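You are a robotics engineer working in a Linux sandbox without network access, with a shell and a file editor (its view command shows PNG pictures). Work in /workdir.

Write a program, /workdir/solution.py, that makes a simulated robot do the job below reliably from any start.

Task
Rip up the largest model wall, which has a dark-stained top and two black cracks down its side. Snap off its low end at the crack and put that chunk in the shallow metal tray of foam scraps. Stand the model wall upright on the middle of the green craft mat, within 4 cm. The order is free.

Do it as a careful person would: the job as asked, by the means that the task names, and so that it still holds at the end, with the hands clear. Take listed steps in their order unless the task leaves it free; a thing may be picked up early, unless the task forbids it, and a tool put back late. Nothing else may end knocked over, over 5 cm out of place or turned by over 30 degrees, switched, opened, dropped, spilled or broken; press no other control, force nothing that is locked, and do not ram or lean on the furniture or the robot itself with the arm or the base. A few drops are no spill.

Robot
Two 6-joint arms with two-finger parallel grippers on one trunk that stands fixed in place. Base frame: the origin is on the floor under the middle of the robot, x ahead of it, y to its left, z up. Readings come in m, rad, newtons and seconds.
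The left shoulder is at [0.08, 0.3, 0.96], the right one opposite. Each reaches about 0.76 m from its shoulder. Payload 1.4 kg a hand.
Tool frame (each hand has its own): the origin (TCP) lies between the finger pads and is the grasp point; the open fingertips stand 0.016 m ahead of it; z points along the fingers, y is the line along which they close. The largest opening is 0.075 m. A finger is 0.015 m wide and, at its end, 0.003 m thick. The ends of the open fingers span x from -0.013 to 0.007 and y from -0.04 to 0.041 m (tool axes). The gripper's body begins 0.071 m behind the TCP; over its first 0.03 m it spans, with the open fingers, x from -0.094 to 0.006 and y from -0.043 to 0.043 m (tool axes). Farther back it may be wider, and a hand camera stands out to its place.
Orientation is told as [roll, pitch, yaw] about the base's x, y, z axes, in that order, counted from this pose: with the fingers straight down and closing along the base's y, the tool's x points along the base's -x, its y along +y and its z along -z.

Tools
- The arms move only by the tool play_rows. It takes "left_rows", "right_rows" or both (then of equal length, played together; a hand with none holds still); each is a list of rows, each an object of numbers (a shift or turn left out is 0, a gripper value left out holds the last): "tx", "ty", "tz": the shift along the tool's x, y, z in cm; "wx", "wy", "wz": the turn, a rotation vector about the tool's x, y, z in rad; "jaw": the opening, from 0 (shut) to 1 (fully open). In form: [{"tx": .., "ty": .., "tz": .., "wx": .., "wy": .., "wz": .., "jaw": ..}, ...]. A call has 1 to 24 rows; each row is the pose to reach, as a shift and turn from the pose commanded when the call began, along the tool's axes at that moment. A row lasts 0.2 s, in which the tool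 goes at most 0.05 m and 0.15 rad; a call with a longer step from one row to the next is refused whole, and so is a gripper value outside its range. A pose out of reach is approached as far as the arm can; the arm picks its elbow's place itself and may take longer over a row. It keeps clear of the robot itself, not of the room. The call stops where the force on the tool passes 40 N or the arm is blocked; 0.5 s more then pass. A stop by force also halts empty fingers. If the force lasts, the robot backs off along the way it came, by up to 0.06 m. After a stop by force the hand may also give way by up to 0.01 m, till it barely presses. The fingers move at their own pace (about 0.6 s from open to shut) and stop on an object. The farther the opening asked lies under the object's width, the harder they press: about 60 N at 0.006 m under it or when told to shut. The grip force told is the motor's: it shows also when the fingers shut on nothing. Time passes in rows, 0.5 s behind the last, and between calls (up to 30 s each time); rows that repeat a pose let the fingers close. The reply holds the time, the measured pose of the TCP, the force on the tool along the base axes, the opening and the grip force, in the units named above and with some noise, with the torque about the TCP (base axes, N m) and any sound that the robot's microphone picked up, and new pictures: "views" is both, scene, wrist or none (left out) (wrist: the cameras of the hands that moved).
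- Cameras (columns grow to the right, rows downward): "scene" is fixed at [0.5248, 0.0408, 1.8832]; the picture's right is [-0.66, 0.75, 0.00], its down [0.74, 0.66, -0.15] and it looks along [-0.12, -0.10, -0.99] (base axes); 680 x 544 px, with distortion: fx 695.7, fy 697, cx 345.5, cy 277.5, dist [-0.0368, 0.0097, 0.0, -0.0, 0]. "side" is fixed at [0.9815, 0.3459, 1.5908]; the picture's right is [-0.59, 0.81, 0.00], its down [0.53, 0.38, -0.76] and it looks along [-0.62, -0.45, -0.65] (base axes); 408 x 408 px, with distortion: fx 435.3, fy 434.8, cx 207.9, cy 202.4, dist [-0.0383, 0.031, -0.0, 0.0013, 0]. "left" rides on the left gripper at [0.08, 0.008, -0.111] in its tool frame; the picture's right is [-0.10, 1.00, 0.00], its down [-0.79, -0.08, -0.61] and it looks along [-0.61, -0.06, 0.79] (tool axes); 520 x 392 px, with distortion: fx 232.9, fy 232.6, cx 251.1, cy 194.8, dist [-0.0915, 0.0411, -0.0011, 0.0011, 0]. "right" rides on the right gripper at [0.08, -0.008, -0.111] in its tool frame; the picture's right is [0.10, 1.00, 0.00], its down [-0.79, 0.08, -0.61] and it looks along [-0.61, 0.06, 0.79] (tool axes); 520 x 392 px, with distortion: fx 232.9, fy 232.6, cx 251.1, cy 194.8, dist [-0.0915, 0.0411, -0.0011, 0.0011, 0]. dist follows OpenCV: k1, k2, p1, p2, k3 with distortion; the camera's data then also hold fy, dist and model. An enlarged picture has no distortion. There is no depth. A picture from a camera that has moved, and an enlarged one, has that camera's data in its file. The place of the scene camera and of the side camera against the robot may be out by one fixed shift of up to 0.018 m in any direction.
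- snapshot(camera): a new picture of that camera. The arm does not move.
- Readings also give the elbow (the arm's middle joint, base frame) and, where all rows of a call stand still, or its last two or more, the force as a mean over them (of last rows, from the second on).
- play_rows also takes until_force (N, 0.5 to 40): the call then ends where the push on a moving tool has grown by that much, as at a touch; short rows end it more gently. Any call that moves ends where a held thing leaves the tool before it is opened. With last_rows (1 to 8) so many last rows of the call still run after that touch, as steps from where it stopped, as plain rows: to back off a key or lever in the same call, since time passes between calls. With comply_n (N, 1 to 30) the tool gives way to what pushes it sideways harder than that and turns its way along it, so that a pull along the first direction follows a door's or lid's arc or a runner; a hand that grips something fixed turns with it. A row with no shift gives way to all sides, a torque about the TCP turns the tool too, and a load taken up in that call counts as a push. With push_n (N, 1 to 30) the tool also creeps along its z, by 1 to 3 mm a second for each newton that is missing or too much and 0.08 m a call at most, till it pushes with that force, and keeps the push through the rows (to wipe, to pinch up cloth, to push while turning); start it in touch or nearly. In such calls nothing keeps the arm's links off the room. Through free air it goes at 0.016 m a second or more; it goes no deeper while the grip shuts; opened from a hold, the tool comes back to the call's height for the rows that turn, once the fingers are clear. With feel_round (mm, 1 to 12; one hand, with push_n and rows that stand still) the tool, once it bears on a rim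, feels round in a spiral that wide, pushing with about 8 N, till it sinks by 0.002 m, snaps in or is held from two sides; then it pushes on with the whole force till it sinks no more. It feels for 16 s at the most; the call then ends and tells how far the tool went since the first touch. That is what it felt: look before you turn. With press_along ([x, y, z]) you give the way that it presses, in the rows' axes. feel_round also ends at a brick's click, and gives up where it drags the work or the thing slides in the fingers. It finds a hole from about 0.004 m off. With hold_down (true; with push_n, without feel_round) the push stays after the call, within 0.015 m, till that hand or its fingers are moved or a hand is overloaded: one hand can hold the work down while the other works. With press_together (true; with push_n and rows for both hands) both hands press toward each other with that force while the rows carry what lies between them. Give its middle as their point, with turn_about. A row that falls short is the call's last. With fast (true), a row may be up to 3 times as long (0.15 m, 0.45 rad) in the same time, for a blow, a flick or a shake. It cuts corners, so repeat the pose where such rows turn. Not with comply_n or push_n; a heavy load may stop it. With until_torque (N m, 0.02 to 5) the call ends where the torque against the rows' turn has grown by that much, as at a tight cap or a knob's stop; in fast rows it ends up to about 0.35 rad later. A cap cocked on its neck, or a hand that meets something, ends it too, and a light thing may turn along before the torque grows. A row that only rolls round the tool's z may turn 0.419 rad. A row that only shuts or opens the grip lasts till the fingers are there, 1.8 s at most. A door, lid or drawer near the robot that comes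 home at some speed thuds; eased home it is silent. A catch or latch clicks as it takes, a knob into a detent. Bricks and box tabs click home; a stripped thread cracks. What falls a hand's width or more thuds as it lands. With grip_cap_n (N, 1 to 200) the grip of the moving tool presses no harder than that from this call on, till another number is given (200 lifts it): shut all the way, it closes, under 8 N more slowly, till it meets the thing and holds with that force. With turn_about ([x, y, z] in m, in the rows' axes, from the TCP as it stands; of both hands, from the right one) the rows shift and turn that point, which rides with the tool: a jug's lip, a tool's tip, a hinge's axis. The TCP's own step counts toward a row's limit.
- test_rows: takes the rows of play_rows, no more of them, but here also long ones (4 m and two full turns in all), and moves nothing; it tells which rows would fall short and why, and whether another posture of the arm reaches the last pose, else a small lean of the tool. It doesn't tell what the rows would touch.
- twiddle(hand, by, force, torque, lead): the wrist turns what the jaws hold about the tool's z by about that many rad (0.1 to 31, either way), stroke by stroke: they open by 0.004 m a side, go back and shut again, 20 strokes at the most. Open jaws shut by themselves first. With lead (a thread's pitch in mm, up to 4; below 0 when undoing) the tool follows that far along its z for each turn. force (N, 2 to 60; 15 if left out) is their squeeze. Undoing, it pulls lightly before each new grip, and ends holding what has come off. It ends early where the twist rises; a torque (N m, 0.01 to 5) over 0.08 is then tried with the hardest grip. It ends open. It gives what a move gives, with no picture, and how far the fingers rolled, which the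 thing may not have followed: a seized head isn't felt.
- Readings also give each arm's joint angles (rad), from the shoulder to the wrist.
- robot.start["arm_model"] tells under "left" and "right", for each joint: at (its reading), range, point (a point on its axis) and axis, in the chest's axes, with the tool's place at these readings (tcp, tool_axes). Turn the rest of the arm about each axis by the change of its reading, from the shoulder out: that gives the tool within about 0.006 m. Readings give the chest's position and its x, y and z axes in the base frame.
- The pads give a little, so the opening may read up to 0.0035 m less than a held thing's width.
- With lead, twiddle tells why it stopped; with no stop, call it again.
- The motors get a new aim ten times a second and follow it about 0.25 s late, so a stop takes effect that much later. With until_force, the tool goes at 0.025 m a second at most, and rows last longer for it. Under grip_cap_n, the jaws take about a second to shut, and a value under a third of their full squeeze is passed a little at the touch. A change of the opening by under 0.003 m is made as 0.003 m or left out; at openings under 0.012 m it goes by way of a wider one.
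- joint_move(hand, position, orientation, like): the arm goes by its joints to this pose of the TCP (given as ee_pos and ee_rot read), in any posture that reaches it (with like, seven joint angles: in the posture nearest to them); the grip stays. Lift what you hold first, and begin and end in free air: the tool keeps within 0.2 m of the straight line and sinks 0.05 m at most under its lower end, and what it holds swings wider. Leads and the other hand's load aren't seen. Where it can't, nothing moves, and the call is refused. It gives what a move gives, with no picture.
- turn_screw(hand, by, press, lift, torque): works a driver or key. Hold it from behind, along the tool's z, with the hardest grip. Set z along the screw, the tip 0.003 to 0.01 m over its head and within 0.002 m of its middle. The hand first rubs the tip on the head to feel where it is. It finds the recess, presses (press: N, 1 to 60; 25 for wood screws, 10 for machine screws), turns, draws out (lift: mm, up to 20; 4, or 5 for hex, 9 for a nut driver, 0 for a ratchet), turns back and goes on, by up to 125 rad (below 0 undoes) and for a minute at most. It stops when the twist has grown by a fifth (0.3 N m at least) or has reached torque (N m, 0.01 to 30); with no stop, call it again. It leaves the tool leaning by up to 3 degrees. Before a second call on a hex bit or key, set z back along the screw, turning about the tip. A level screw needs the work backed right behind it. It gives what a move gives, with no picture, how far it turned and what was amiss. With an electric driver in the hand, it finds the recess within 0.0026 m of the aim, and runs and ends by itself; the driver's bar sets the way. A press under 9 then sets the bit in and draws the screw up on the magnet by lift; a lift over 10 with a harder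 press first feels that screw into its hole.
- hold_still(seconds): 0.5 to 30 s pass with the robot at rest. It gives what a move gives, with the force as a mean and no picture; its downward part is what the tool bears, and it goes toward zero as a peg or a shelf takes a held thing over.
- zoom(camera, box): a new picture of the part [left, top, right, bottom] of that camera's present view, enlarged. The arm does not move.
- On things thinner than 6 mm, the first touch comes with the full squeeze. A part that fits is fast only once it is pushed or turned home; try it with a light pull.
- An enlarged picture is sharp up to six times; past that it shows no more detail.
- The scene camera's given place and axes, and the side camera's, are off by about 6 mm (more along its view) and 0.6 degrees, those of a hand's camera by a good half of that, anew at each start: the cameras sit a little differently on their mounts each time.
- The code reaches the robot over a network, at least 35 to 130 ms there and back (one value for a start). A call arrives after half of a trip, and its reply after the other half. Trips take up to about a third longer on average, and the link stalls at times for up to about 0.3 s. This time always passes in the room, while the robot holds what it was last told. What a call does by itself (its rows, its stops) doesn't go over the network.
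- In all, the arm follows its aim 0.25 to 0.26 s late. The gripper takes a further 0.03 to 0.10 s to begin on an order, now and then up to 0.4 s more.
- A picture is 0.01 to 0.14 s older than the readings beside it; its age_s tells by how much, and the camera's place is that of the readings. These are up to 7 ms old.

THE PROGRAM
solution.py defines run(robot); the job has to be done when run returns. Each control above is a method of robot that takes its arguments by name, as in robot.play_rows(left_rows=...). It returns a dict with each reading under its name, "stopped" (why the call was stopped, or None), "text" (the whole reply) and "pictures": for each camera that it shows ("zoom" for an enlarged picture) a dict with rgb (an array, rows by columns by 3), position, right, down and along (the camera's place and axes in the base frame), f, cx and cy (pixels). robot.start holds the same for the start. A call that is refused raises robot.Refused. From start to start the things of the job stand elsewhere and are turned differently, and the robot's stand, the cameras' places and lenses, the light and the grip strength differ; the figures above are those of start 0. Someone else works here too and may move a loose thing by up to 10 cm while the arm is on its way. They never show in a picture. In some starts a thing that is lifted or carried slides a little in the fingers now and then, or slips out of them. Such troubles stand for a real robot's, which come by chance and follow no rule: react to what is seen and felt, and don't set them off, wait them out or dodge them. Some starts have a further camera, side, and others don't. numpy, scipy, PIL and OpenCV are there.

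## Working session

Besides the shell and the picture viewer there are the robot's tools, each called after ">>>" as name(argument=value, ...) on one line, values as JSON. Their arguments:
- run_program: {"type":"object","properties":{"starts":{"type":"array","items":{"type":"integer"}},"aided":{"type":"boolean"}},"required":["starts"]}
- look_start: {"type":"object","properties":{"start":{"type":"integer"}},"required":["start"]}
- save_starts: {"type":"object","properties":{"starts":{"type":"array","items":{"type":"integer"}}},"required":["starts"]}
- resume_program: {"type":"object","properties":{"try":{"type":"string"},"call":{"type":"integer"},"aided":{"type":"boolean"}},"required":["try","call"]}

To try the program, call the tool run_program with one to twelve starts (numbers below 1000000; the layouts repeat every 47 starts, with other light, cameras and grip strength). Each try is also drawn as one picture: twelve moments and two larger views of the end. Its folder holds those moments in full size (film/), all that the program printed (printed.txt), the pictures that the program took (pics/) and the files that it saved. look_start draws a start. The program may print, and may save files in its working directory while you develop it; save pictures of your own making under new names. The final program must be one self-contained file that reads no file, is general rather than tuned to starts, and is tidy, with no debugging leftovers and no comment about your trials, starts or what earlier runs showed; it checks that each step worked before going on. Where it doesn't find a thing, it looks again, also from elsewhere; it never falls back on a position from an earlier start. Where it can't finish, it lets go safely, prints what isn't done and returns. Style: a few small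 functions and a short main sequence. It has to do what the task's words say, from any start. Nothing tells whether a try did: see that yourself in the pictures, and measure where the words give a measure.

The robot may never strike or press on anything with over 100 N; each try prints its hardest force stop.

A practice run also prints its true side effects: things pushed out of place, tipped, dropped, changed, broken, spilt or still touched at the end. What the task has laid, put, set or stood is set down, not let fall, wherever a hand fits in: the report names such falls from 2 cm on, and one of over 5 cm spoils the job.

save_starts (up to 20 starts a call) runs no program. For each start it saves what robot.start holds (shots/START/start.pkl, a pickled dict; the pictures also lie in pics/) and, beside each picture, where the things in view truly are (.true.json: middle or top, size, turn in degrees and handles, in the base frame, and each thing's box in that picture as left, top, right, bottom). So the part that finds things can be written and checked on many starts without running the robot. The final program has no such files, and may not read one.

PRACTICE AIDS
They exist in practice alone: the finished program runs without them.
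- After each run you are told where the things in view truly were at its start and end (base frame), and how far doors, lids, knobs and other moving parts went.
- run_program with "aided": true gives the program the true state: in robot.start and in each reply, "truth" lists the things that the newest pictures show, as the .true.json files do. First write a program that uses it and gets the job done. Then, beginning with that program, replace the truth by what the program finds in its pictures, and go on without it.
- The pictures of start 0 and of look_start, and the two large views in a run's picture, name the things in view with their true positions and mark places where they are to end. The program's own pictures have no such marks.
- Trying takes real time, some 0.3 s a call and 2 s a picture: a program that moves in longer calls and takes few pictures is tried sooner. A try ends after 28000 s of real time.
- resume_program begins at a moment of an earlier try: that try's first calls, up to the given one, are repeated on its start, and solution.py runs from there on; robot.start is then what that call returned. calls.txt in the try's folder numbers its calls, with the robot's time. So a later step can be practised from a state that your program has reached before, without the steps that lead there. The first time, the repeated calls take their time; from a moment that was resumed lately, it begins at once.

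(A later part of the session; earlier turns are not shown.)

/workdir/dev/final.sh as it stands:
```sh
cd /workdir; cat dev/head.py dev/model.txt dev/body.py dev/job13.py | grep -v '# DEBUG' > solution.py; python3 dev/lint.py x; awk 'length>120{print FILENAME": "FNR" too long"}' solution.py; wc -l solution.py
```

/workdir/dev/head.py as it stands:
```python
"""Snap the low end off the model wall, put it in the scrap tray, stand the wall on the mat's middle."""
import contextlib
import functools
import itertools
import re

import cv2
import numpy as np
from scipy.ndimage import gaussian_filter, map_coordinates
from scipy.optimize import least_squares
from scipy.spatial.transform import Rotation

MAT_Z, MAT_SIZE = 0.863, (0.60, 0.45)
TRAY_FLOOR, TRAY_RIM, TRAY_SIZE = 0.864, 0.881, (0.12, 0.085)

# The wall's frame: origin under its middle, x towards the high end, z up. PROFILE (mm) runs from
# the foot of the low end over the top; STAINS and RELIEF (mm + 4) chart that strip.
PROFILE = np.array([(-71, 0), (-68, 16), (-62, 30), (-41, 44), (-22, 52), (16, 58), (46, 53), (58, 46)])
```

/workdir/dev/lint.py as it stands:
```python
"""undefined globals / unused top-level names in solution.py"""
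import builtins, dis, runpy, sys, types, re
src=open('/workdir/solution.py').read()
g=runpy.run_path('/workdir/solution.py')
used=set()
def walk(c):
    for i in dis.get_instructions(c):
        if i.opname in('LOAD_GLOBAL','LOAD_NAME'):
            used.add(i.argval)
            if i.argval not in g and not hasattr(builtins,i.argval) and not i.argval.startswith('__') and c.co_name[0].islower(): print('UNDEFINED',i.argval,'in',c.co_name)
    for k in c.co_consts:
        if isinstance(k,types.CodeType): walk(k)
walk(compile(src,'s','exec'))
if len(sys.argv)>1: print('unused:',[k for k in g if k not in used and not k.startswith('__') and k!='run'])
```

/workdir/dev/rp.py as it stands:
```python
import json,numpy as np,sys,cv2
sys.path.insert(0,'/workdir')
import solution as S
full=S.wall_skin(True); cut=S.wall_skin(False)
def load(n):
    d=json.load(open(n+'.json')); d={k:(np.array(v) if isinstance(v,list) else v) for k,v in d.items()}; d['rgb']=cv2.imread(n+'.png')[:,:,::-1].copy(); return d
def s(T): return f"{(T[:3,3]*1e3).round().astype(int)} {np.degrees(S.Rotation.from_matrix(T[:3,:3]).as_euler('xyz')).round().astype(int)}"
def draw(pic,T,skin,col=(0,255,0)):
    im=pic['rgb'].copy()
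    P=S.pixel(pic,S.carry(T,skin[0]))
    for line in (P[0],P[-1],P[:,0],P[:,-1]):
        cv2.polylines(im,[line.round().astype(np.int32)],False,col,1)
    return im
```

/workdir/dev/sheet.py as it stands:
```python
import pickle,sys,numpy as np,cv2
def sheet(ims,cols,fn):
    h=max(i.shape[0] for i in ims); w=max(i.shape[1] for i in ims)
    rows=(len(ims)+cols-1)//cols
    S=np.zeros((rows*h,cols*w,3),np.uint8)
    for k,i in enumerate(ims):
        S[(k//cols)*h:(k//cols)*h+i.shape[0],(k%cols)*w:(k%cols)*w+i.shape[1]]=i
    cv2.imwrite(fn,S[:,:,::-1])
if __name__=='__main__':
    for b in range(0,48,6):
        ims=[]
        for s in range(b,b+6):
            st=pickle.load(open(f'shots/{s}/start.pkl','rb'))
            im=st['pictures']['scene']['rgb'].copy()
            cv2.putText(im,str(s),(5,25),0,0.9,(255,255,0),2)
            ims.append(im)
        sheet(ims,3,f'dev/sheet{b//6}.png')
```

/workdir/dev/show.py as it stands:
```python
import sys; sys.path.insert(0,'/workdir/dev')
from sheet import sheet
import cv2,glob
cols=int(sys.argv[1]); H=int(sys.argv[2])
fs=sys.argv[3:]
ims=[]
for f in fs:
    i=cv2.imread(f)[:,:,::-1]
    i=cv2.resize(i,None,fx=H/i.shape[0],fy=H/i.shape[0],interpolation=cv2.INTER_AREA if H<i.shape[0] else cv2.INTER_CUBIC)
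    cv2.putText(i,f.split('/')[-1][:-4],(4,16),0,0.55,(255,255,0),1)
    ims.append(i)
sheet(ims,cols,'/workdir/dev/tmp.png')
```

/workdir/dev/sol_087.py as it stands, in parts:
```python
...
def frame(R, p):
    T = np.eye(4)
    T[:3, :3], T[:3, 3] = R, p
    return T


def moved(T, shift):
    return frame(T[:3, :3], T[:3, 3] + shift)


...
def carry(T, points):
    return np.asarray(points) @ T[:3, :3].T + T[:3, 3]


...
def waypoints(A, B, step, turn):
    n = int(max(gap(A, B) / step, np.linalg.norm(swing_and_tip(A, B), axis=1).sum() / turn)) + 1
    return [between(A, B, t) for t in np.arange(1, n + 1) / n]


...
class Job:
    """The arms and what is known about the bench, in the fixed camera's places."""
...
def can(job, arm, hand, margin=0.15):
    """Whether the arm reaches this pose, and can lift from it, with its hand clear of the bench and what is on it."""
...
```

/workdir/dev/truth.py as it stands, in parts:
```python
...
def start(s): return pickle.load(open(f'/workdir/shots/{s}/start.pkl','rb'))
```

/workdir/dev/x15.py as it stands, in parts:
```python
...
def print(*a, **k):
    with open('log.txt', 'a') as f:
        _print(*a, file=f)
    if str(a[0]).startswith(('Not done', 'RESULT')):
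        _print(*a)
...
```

View /workdir/dev/tmp.png

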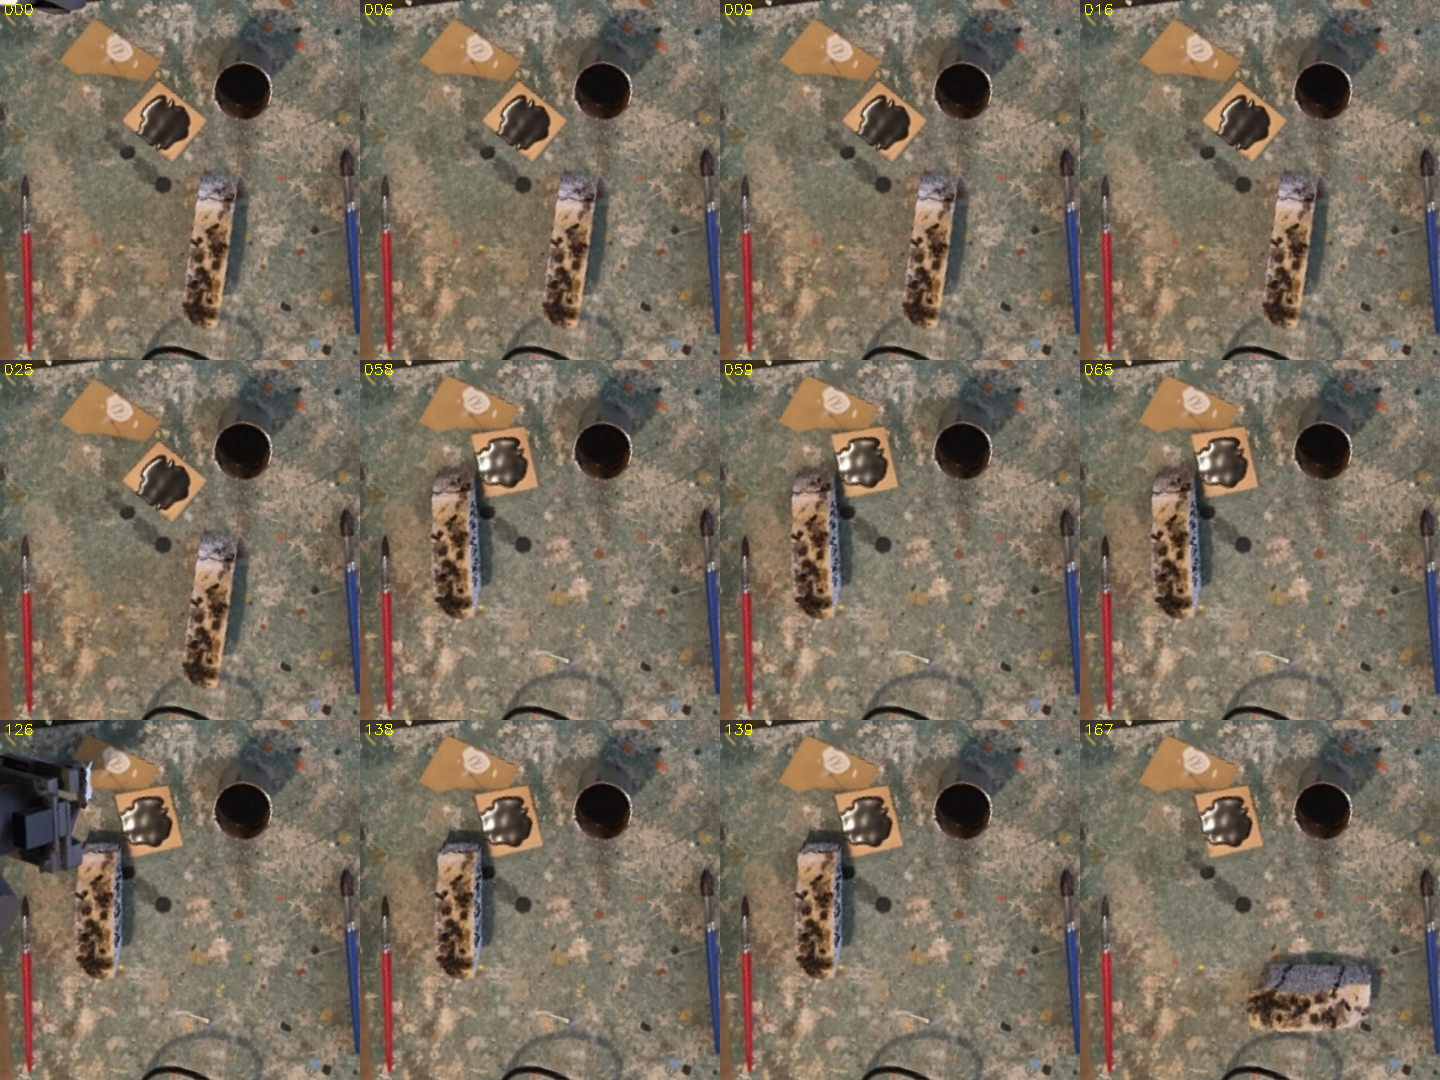

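```bash
cd /workdir && cat > solution.py <<'E'
import numpy as np
def run(robot):
    print({k: robot.start[k] for k in ("time_s", "right_ee_pos", "right_ee_rot", "right_gripper_width", "right_finger_force")})
    for cam, r in (("side", 55), ("scene", 80)):
        pic = robot.snapshot(camera=cam)["pictures"][cam]
        d = (np.array(robot.start["right_ee_pos"]) - [0, 0, 0.03] - pic["position"]) @ np.c_[pic["right"], pic["down"], pic["along"]]
        u, v = d[:2] / d[2] * pic["f"] + [pic["cx"], pic["cy"]]
        robot.zoom(camera=cam, box=[int(u - r), int(v - r), int(u + r), int(v + r)])
    robot.snapshot(camera="right")
E
```

```text
(no output)
```

>>> resume_program(try="runs/088_start171", call=33)

```text
start 171: the program ran to its end; ended at 59 s after 5 calls; force stops 0; side effects: wall is still touched; picture: runs/089_start171/film.png
truly, at the start (base frame, m): cracked wall end middle [0.551, -0.052, 0.88], turned -99.0 degrees; scrap tray middle [0.512, 0.236, 0.871], turned 7.0 degrees; model wall middle [0.542, -0.115, 0.895], turned -99.0 degrees; middle of the craft mat top [0.562, -0.154, 0.863], turned 90.0 degrees; dryer heat switch middle [0.481, -0.324, 0.902], slid to 0.01 (shut 0.0, open 0.02); foam offcut middle [0.476, 0.241, 0.869], turned -83.0 degrees; foam offcut middle [0.38, 0.132, 0.861], turned 140.0 degrees; foam offcut middle [0.485, 0.213, 0.869], turned -83.0 degrees; black paint bottle middle [0.4, 0.35, 0.909], turned 65.0 degrees; lid middle [0.4, 0.35, 0.953], turned 65.0 degrees; long palette middle [0.443, 0.084, 0.864], turned 90.0 degrees; foam offcut middle [0.553, 0.23, 0.869], turned -83.0 degrees; hair dryer middle [0.537, -0.369, 0.9], turned 6.0 degrees; red paint brush middle [0.359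, -0.132, 0.867], turned 91.0 degrees; white paint bottle middle [0.408, 0.408, 0.909], turned 77.0 degrees; lid middle [0.408, 0.408, 0.953], turned 77.0 degrees
truly, at the end (base frame, m): cracked wall end middle [0.561, -0.052, 0.882], turned -103.0 degrees; scrap tray middle [0.512, 0.236, 0.871], turned 7.0 degrees; model wall middle [0.547, -0.115, 0.897], turned -103.0 degrees; middle of the craft mat top [0.562, -0.154, 0.863], turned 90.0 degrees; craft mat middle [0.562, -0.154, 0.861], turned 90.0 degrees; lid middle [0.4, 0.35, 0.953], turned 65.0 degrees; square palette middle [0.498, 0.012, 0.864], turned 90.0 degrees; lid middle [0.408, 0.408, 0.953], turned 77.0 degrees; blue mop brush middle [0.686, -0.11, 0.868], turned 94.0 degrees; black paint bottle middle [0.4, 0.35, 0.909], turned 65.0 degrees; lid middle [0.4, 0.466, 0.953], turned 89.0 degrees; white paint bottle middle [0.408, 0.408, 0.909], turned 77.0 degrees; rinse tin middle [0.578, 0.065, 0.901], turned 90.0 degrees; grey paint bottle middle [0.4, 0.466, 0.909], turned 89.0 degrees; red paint brush middle [0.359, -0.132, 0.867], turned 91.0 degrees; lid middle [0.408, 0.524, 0.953], turned 101.0 degrees
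truly, parts that move: dryer heat switch slides from 0 (shut) to 20 (open) mm: 10 at the start, 10 to 10 on the way, 10 at the end
{'time_s': 58.2, 'right_ee_pos': [0.5503, -0.1011, 0.9], 'right_ee_rot': [-0.003, -0.784, 1.384], 'right_gripper_width': 0.0367, 'right_finger_force': 10.8}
```

>>> resume_program(try="runs/088_start171", call=35)

```text
start 171: the program ran to its end; ended at 63 s after 5 calls; force stops 0; side effects: wall is still touched; picture: runs/090_start171/film.png
truly, at the start (base frame, m): cracked wall end middle [0.551, -0.052, 0.88], turned -99.0 degrees; scrap tray middle [0.512, 0.236, 0.871], turned 7.0 degrees; model wall middle [0.542, -0.115, 0.895], turned -99.0 degrees; middle of the craft mat top [0.562, -0.154, 0.863], turned 90.0 degrees; dryer heat switch middle [0.481, -0.324, 0.902], slid to 0.01 (shut 0.0, open 0.02); foam offcut middle [0.476, 0.241, 0.869], turned -83.0 degrees; foam offcut middle [0.38, 0.132, 0.861], turned 140.0 degrees; foam offcut middle [0.485, 0.213, 0.869], turned -83.0 degrees; black paint bottle middle [0.4, 0.35, 0.909], turned 65.0 degrees; lid middle [0.4, 0.35, 0.953], turned 65.0 degrees; long palette middle [0.443, 0.084, 0.864], turned 90.0 degrees; foam offcut middle [0.553, 0.23, 0.869], turned -83.0 degrees; hair dryer middle [0.537, -0.369, 0.9], turned 6.0 degrees; red paint brush middle [0.359, -0.132, 0.867], turned 91.0 degrees; white paint bottle middle [0.408, 0.408, 0.909], turned 77.0 degrees; lid middle [0.408, 0.408, 0.953], turned 77.0 degrees
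truly, at the end (base frame, m): cracked wall end middle [0.433, 0.009, 0.93], turned -90.0 degrees; scrap tray middle [0.512, 0.236, 0.871], turned 7.0 degrees; model wall middle [0.433, -0.055, 0.946], turned -90.0 degrees; middle of the craft mat top [0.562, -0.154, 0.863], turned 90.0 degrees; square palette middle [0.498, 0.012, 0.864], turned 90.0 degrees; lid middle [0.4, 0.35, 0.953], turned 65.0 degrees; red paint brush middle [0.359, -0.132, 0.867], turned 91.0 degrees; lid middle [0.408, 0.408, 0.953], turned 77.0 degrees; long palette middle [0.443, 0.084, 0.864], turned 90.0 degrees; black paint bottle middle [0.4, 0.35, 0.909], turned 65.0 degrees; lid middle [0.4, 0.466, 0.953], turned 89.0 degrees; white paint bottle middle [0.408, 0.408, 0.909], turned 77.0 degrees; craft mat middle [0.562, -0.154, 0.861], turned 90.0 degrees; rinse tin middle [0.578, 0.065, 0.901], turned 90.0 degrees; grey paint bottle middle [0.4, 0.466, 0.909], turned 89.0 degrees; lid middle [0.408, 0.524, 0.953], turned 101.0 degrees
truly, parts that move: dryer heat switch slides from 0 (shut) to 20 (open) mm: 10 at the start, 10 to 10 on the way, 10 at the end
{'time_s': 62.7, 'right_ee_pos': [0.4339, -0.0399, 0.9485], 'right_ee_rot': [0.016, -0.775, 1.597], 'right_gripper_width': 0.0363, 'right_finger_force': 48.8}
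```

```bash
cd /workdir && ls runs/090_start171/pics | grep png | tr '\n' ' '; python3 dev/show.py 3 480 $(ls runs/090_start171/pics/*zoom.png) $(ls runs/090_start171/pics/*right.png | tail -1)
```

```text
046_side.png 047_zoom.png 048_scene.png 049_zoom.png 050_right.png 
```

View /workdir/dev/tmp.png

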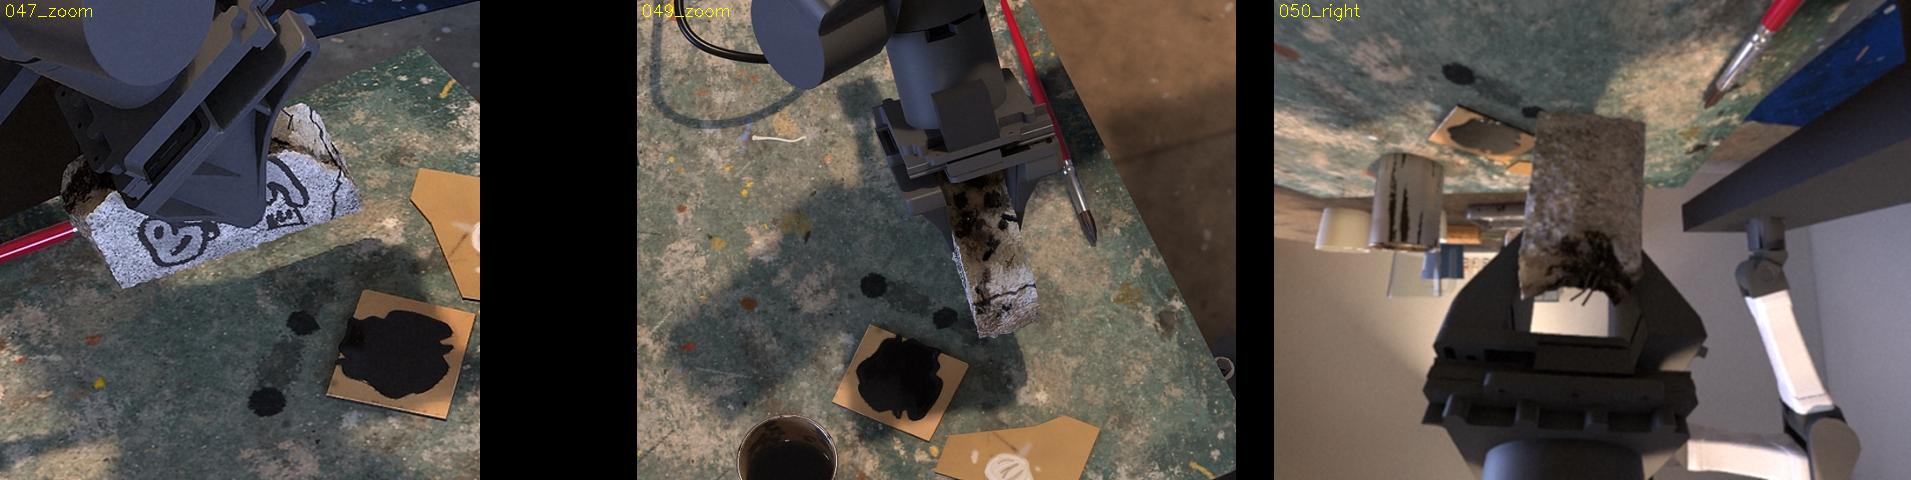

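>>> resume_program(try="runs/088_start171", call=44)

```text
start 171: the program ran to its end; ended at 70 s after 5 calls; force stops 0; side effects: none; picture: runs/091_start171/film.png
truly, at the start (base frame, m): cracked wall end middle [0.551, -0.052, 0.88], turned -99.0 degrees; scrap tray middle [0.512, 0.236, 0.871], turned 7.0 degrees; model wall middle [0.542, -0.115, 0.895], turned -99.0 degrees; middle of the craft mat top [0.562, -0.154, 0.863], turned 90.0 degrees; dryer heat switch middle [0.481, -0.324, 0.902], slid to 0.01 (shut 0.0, open 0.02); foam offcut middle [0.476, 0.241, 0.869], turned -83.0 degrees; foam offcut middle [0.38, 0.132, 0.861], turned 140.0 degrees; foam offcut middle [0.485, 0.213, 0.869], turned -83.0 degrees; black paint bottle middle [0.4, 0.35, 0.909], turned 65.0 degrees; lid middle [0.4, 0.35, 0.953], turned 65.0 degrees; long palette middle [0.443, 0.084, 0.864], turned 90.0 degrees; foam offcut middle [0.553, 0.23, 0.869], turned -83.0 degrees; hair dryer middle [0.537, -0.369, 0.9], turned 6.0 degrees; red paint brush middle [0.359, -0.132, 0.867], turned 91.0 degrees; white paint bottle middle [0.408, 0.408, 0.909], turned 77.0 degrees; lid middle [0.408, 0.408, 0.953], turned 77.0 degrees
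truly, at the end (base frame, m): cracked wall end middle [0.428, 0.013, 0.88], turned -90.0 degrees; scrap tray middle [0.512, 0.236, 0.871], turned 7.0 degrees; model wall middle [0.429, -0.051, 0.895], turned -90.0 degrees; middle of the craft mat top [0.562, -0.154, 0.863], turned 90.0 degrees; square palette middle [0.498, 0.012, 0.864], turned 90.0 degrees; red paint brush middle [0.359, -0.132, 0.867], turned 91.0 degrees; lid middle [0.4, 0.35, 0.953], turned 65.0 degrees; long palette middle [0.443, 0.084, 0.864], turned 90.0 degrees; lid middle [0.408, 0.408, 0.953], turned 77.0 degrees; black paint bottle middle [0.4, 0.35, 0.909], turned 65.0 degrees; lid middle [0.4, 0.466, 0.953], turned 89.0 degrees; white paint bottle middle [0.408, 0.408, 0.909], turned 77.0 degrees; craft mat middle [0.562, -0.154, 0.861], turned 90.0 degrees; rinse tin middle [0.578, 0.065, 0.901], turned 90.0 degrees; grey paint bottle middle [0.4, 0.466, 0.909], turned 89.0 degrees; lid middle [0.408, 0.524, 0.953], turned 101.0 degrees
truly, parts that move: dryer heat switch slides from 0 (shut) to 20 (open) mm: 10 at the start, 10 to 10 on the way, 10 at the end
{'time_s': 70.0, 'right_ee_pos': [0.4305, -0.0355, 0.9275], 'right_ee_rot': [-0.021, -0.786, 1.637], 'right_gripper_width': 0.0676, 'right_finger_force': 0.1}
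```

```bash
cd /workdir && python3 dev/show.py 3 480 $(ls runs/091_start171/pics/*zoom.png) $(ls runs/091_start171/pics/*right.png | tail -1); python3 - <<'E'
import json,glob
for f in sorted(glob.glob('runs/088_start171/pics/0[0-7]*_right.json')):
    d=json.load(open(f)); print(f[-14:], [round(x,3) for x in d['position']], [round(x,2) for x in d['along']])
E
```

```text
000_right.json [0.318, -0.307, 0.997] [0.61, 0.06, -0.79]
007_right.json [0.181, -0.366, 1.098] [0.88, 0.05, -0.46]
012_right.json [0.505, -0.261, 1.044] [0.08, 0.93, -0.37]
018_right.json [0.532, -0.264, 1.043] [0.11, 0.94, -0.33]
021_right.json [0.536, -0.251, 0.996] [0.08, 0.93, -0.35]
028_right.json [0.535, -0.28, 1.012] [0.08, 0.99, -0.11]
030_right.json [0.531, -0.255, 0.965] [0.12, 0.99, -0.13]
032_right.json [0.533, -0.279, 1.01] [0.08, 0.99, -0.13]
061_right.json [0.464, -0.181, 0.993] [-0.11, 0.99, -0.12]
067_right.json [0.456, -0.2, 1.002] [-0.11, 0.99, -0.12]
070_right.json [0.457, -0.174, 0.972] [-0.13, 0.98, -0.12]
```

View /workdir/dev/tmp.png

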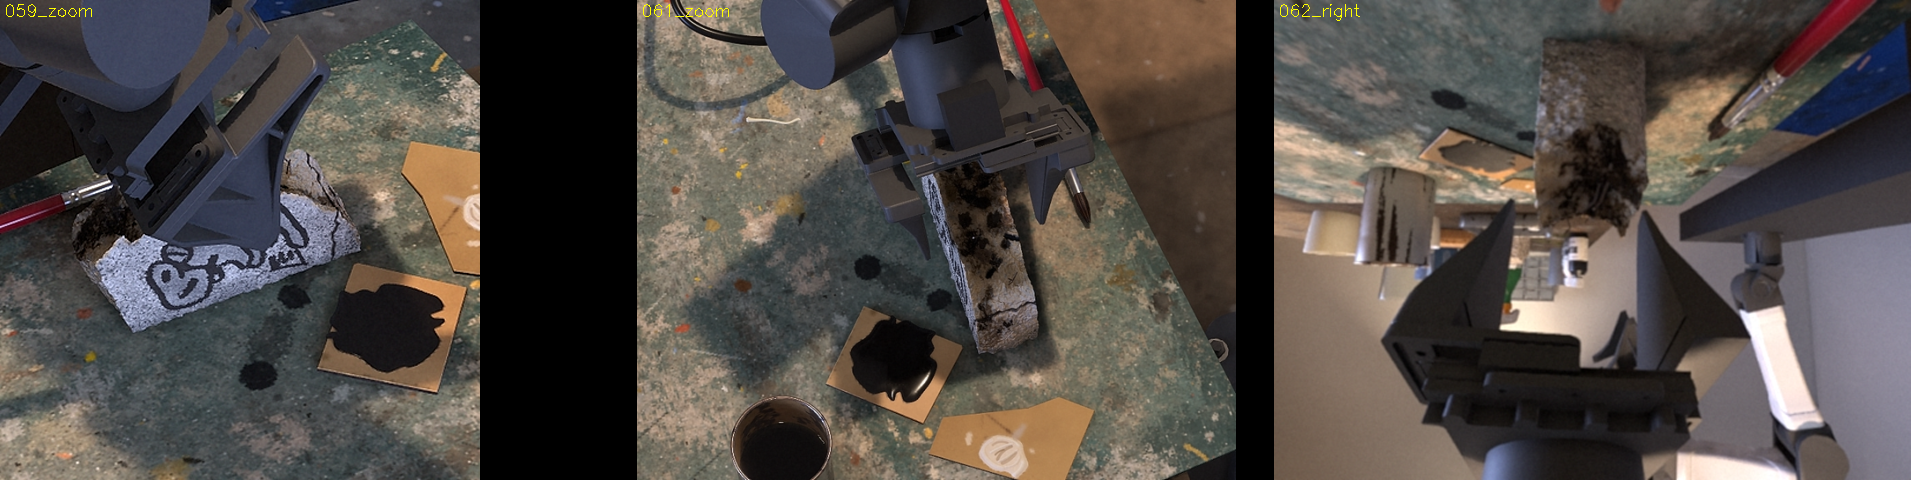

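```bash
cd /workdir && python3 - <<'E'
import cv2,numpy as np
ims=[cv2.imread(f'runs/088_start171/film/{n}.png') for n in ('03_44s','04_69s','05_77s')]
print(ims[0].shape)
h,w=ims[0].shape[:2]
cv2.imwrite('dev/tmp.png',np.hstack([cv2.resize(i[int(.33*h):int(.8*h),int(.42*w):int(.8*w)],None,fx=2.2*680/w,fy=2.2*680/w,interpolation=cv2.INTER_CUBIC) for i in ims]))
E
diff <(sed -n 25,50p runs/088_start171/calls.txt) <(sed -n 25,50p runs/091_start171/calls.txt)
```

```text
(400, 640, 3)
15,26c15,25
< 39 65.8 s play_rows
< 40 66.6 s play_rows
< 41 67.4 s play_rows
< 42 68.2 s play_rows
< 43 69.5 s play_rows
< 44 70.4 s play_rows
< 45 72.4 s play_rows
< 46 76.4 s play_rows
< 47 76.5 s snapshot
< 48 77.3 s snapshot
< 49 82.2 s play_rows
< 50 82.2 s snapshot
---
> 39 65.9 s play_rows
> 40 66.7 s play_rows
> 41 67.5 s play_rows
> 42 68.3 s play_rows
> 43 69.0 s play_rows
> 44 70.0 s play_rows
> 45 70.1 s snapshot
> 46 70.2 s zoom
> 47 70.3 s snapshot
> 48 70.3 s zoom
> 49 70.4 s snapshot
```

View /workdir/dev/tmp.png

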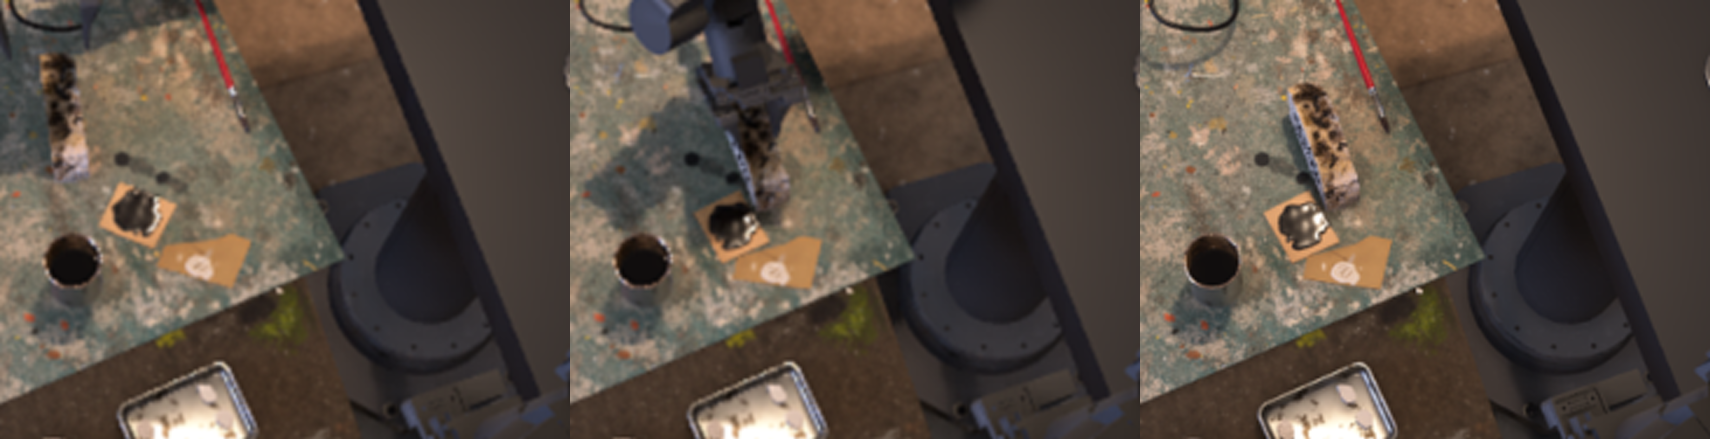

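>>> resume_program(try="runs/088_start171", call=46)

```text
start 171: the program crashed; ended at 76 s after 2 calls; force stops 0; side effects: none; picture: runs/092_start171/film.png
truly, at the start (base frame, m): cracked wall end middle [0.551, -0.052, 0.88], turned -99.0 degrees; scrap tray middle [0.512, 0.236, 0.871], turned 7.0 degrees; model wall middle [0.542, -0.115, 0.895], turned -99.0 degrees; middle of the craft mat top [0.562, -0.154, 0.863], turned 90.0 degrees; dryer heat switch middle [0.481, -0.324, 0.902], slid to 0.01 (shut 0.0, open 0.02); foam offcut middle [0.476, 0.241, 0.869], turned -83.0 degrees; foam offcut middle [0.38, 0.132, 0.861], turned 140.0 degrees; foam offcut middle [0.485, 0.213, 0.869], turned -83.0 degrees; black paint bottle middle [0.4, 0.35, 0.909], turned 65.0 degrees; lid middle [0.4, 0.35, 0.953], turned 65.0 degrees; long palette middle [0.443, 0.084, 0.864], turned 90.0 degrees; foam offcut middle [0.553, 0.23, 0.869], turned -83.0 degrees; hair dryer middle [0.537, -0.369, 0.9], turned 6.0 degrees; red paint brush middle [0.359, -0.132, 0.867], turned 91.0 degrees; white paint bottle middle [0.408, 0.408, 0.909], turned 77.0 degrees; lid middle [0.408, 0.408, 0.953], turned 77.0 degrees
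truly, at the end (base frame, m): cracked wall end middle [0.428, 0.013, 0.88], turned -90.0 degrees; scrap tray middle [0.512, 0.236, 0.871], turned 7.0 degrees; model wall middle [0.429, -0.051, 0.895], turned -90.0 degrees; middle of the craft mat top [0.562, -0.154, 0.863], turned 90.0 degrees; lid middle [0.4, 0.35, 0.953], turned 65.0 degrees; lid middle [0.408, 0.408, 0.953], turned 77.0 degrees; black paint bottle middle [0.4, 0.35, 0.909], turned 65.0 degrees; lid middle [0.4, 0.466, 0.953], turned 89.0 degrees; white paint bottle middle [0.408, 0.408, 0.909], turned 77.0 degrees; grey paint bottle middle [0.4, 0.466, 0.909], turned 89.0 degrees; lid middle [0.408, 0.524, 0.953], turned 101.0 degrees; dryer speed switch middle [0.487, -0.376, 0.91], slid to 0.0 (shut 0.0, open 0.02); dryer heat switch middle [0.481, -0.324, 0.902], slid to 0.01 (shut 0.0, open 0.02); umber paint bottle middle [0.408, 0.524, 0.909], turned 101.0 degrees; lid middle [0.4, 0.582, 0.953], turned 113.0 degrees; small model wall middle [0.52, 0.38, 0.889], turned -84.0 degrees
truly, parts that move: dryer heat switch slides from 0 (shut) to 20 (open) mm: 10 at the start, 10 to 10 on the way, 10 at the end; dryer speed switch slides from 0 (shut) to 20 (open) mm: 0 at the start, 0 to 0 on the way, 0 at the end
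{'time_s': 76.0, 'right_ee_pos': [0.3008, -0.3582, 1.0282], 'right_ee_rot': [0.005, -0.436, 0.009], 'right_gripper_width': 0.0747, 'right_finger_force': 0.1}
Traceback (most recent call last):
  File "solution.py", line 8, in run
    robot.zoom(camera=cam, box=[int(u - r), int(v - r), int(u + r), int(v + r)])
    ~~~~~~~~~~^^^^^^^^^^^^^^^^^^^^^^^^^^^^^^^^^^^^^^^^^^^^^^^^^^^^^^^^^^^^^^^^^^
Refused: -87 is not a number from 0 to 408
```

```bash
cd /workdir && cp dev/sol_087.py solution.py
cat dev/t_sim.py
```

```text
import os; os.environ['OMP_NUM_THREADS']='1'
import sys; sys.path.insert(0,'/workdir/dev')
from rp import *
import pickle,types,time,glob,collections,multiprocessing as mp
start=pickle.load(open('shots/0/start.pkl','rb'))
def one(a):
    i,seed=a; rng=np.random.default_rng(seed*100+i); log=[]
    S.print=lambda *a: log.append(' '.join(str(x) for x in a[1:]))
    t=json.load(open(glob.glob(f'shots/{i}/pics/*scene.true.json')[0])); th=t if isinstance(t,list) else t.get('things',t)
    job=S.Job(types.SimpleNamespace(start=start))
    for o in th:
        if 'middle of' in o['name']: job.mat=np.r_[(o.get('top') or o.get('middle'))[:2],.863]
        if o['name']=='model wall': wall=S.standing(o['centre'],np.radians(o['yaw']))
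    off={a:rng.normal(0,.011,3)+[.005,0,.004] for a in job.arms}
    t0=time.time(); moves=0
    for goal,lee in ((S.standing(job.mat+S.SPOT,S.SPOT_YAW),np.radians(12)),(S.standing(job.mat+S.MIDDLE,np.pi),np.pi)):
        for k in range(8):
            if S.gap(wall,goal)<.02 and S.apart(S.yaw_of(wall),S.yaw_of(goal))<lee: break
            try: arm,grasp,put=S.plan_move(job,wall,S.ends_near(wall,goal))
            except S.Mishap as e: return i,seed,99,log+[str(e)],0
            arm.offset=off[arm]
            if S.can(job,arm,wall@grasp,.03) and S.can(job,arm,put,.03):
                side=job.ways_tried[-1][1]; job.ways_tried.clear(); moves+=1
                y=np.arctan2(-put[0,1],put[1,1])+np.pi
                wall=S.standing(put[:3,3]+rng.normal(0,.003,3),y-side+rng.normal(0,.04))
            else: log[-1]+=' (dropped)'
        else: return i,seed,98,log,0
    return i,seed,moves,log,(time.time()-t0)/len(log)
with mp.Pool(2) as P: res=P.map(one,[(i,s) for s in range(int(sys.argv[1])) for i in (map(int,sys.argv[2:]) if sys.argv[2:] else range(47))],1)
print(collections.Counter(r[2] for r in res),'s/plan',np.mean([r[4] for r in res]),max(r[4] for r in res))
for r in res:
    if sys.argv[2:] or r[2]>3 or any('take lean 22' in l or 'take lean -22' in l for l in r[3]): print(r[0],r[1],r[2],*r[3],sep='\n    ')
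import re
print(collections.Counter(re.search(r'take lean -?(\d+) askew -?(\d+) put lean -?(\d+)',l).groups() for r in res for l in r[3] if 'take' in l and 'dropped' not in l))
```

```bash
cd /workdir && sed -e 's/side=job.ways_tried\[-1\]\[1\];/carries.append((arm.side,job.mat,arm.offset,wall@grasp,put,grasp,goal[0,3]>job.mat[0])); side=job.ways_tried[-1][1];/' -e 's/t0=time.time(); moves=0/t0=time.time(); moves=0; carries=[]/' -e 's/return i,seed,moves,log,(time.time()-t0)\/len(log)/return i,seed,moves,log,carries/' dev/t_sim.py | head -30 | grep -v "^print\|^for r in\|^    if sys.argv\|^import re" > dev/t_sim3.py && echo "pickle.dump([c for r in res if r[2]<98 for c in r[4]],open('dev/carries.pkl','wb')); print(collections.Counter(r[2] for r in res))" >> dev/t_sim3.py && tail -5 dev/t_sim3.py | cut -c1-150 && timeout 570 python3 dev/t_sim3.py 1
```

```text
            else: log[-1]+=' (dropped)'
        else: return i,seed,98,log,0
    return i,seed,moves,log,carries
with mp.Pool(2) as P: res=P.map(one,[(i,s) for s in range(int(sys.argv[1])) for i in (map(int,sys.argv[2:]) if sys.argv[2:] else range(47))],1)
pickle.dump([c for r in res if r[2]<98 for c in r[4]],open('dev/carries.pkl','wb')); print(collections.Counter(r[2] for r in res))multiprocessing.pool.RemoteTraceback: 
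"""
Traceback (most recent call last):
  File "/workdir/dev/t_sim3.py", line 26, in one
    else: log[-1]+=' (dropped)'
          ~~~^^^^
IndexError: list index out of range
"""

The above exception was the direct cause of the following exception:

Traceback (most recent call last):
  File "/workdir/dev/t_sim3.py", line 29, in <module>
    with mp.Pool(2) as P: res=P.map(one,[(i,s) for s in range(int(sys.argv[1])) for i in (map(int,sys.argv[2:]) if sys.argv[2:] else range(47))],1)
                              ~~~~~^^^^^^^^^^^^^^^^^^^^^^^^^^^^^^^^^^^^^^^^^^^^^^^^^^^^^^^^^^^^^^^^^^^^^^^^^^^^^^^^^^^^^^^^^^^^^^^^^^^^^^^^^^^^^^^^
IndexError: list index out of range
```

```bash
cd /workdir && cmp solution.py dev/sol_087.py && echo same && sed -i "s/log=\[\]/log=['']/" dev/t_sim3.py && timeout 570 python3 dev/t_sim3.py 1
```

```text
same
Counter({2: 39, 3: 7, 1: 1})
```

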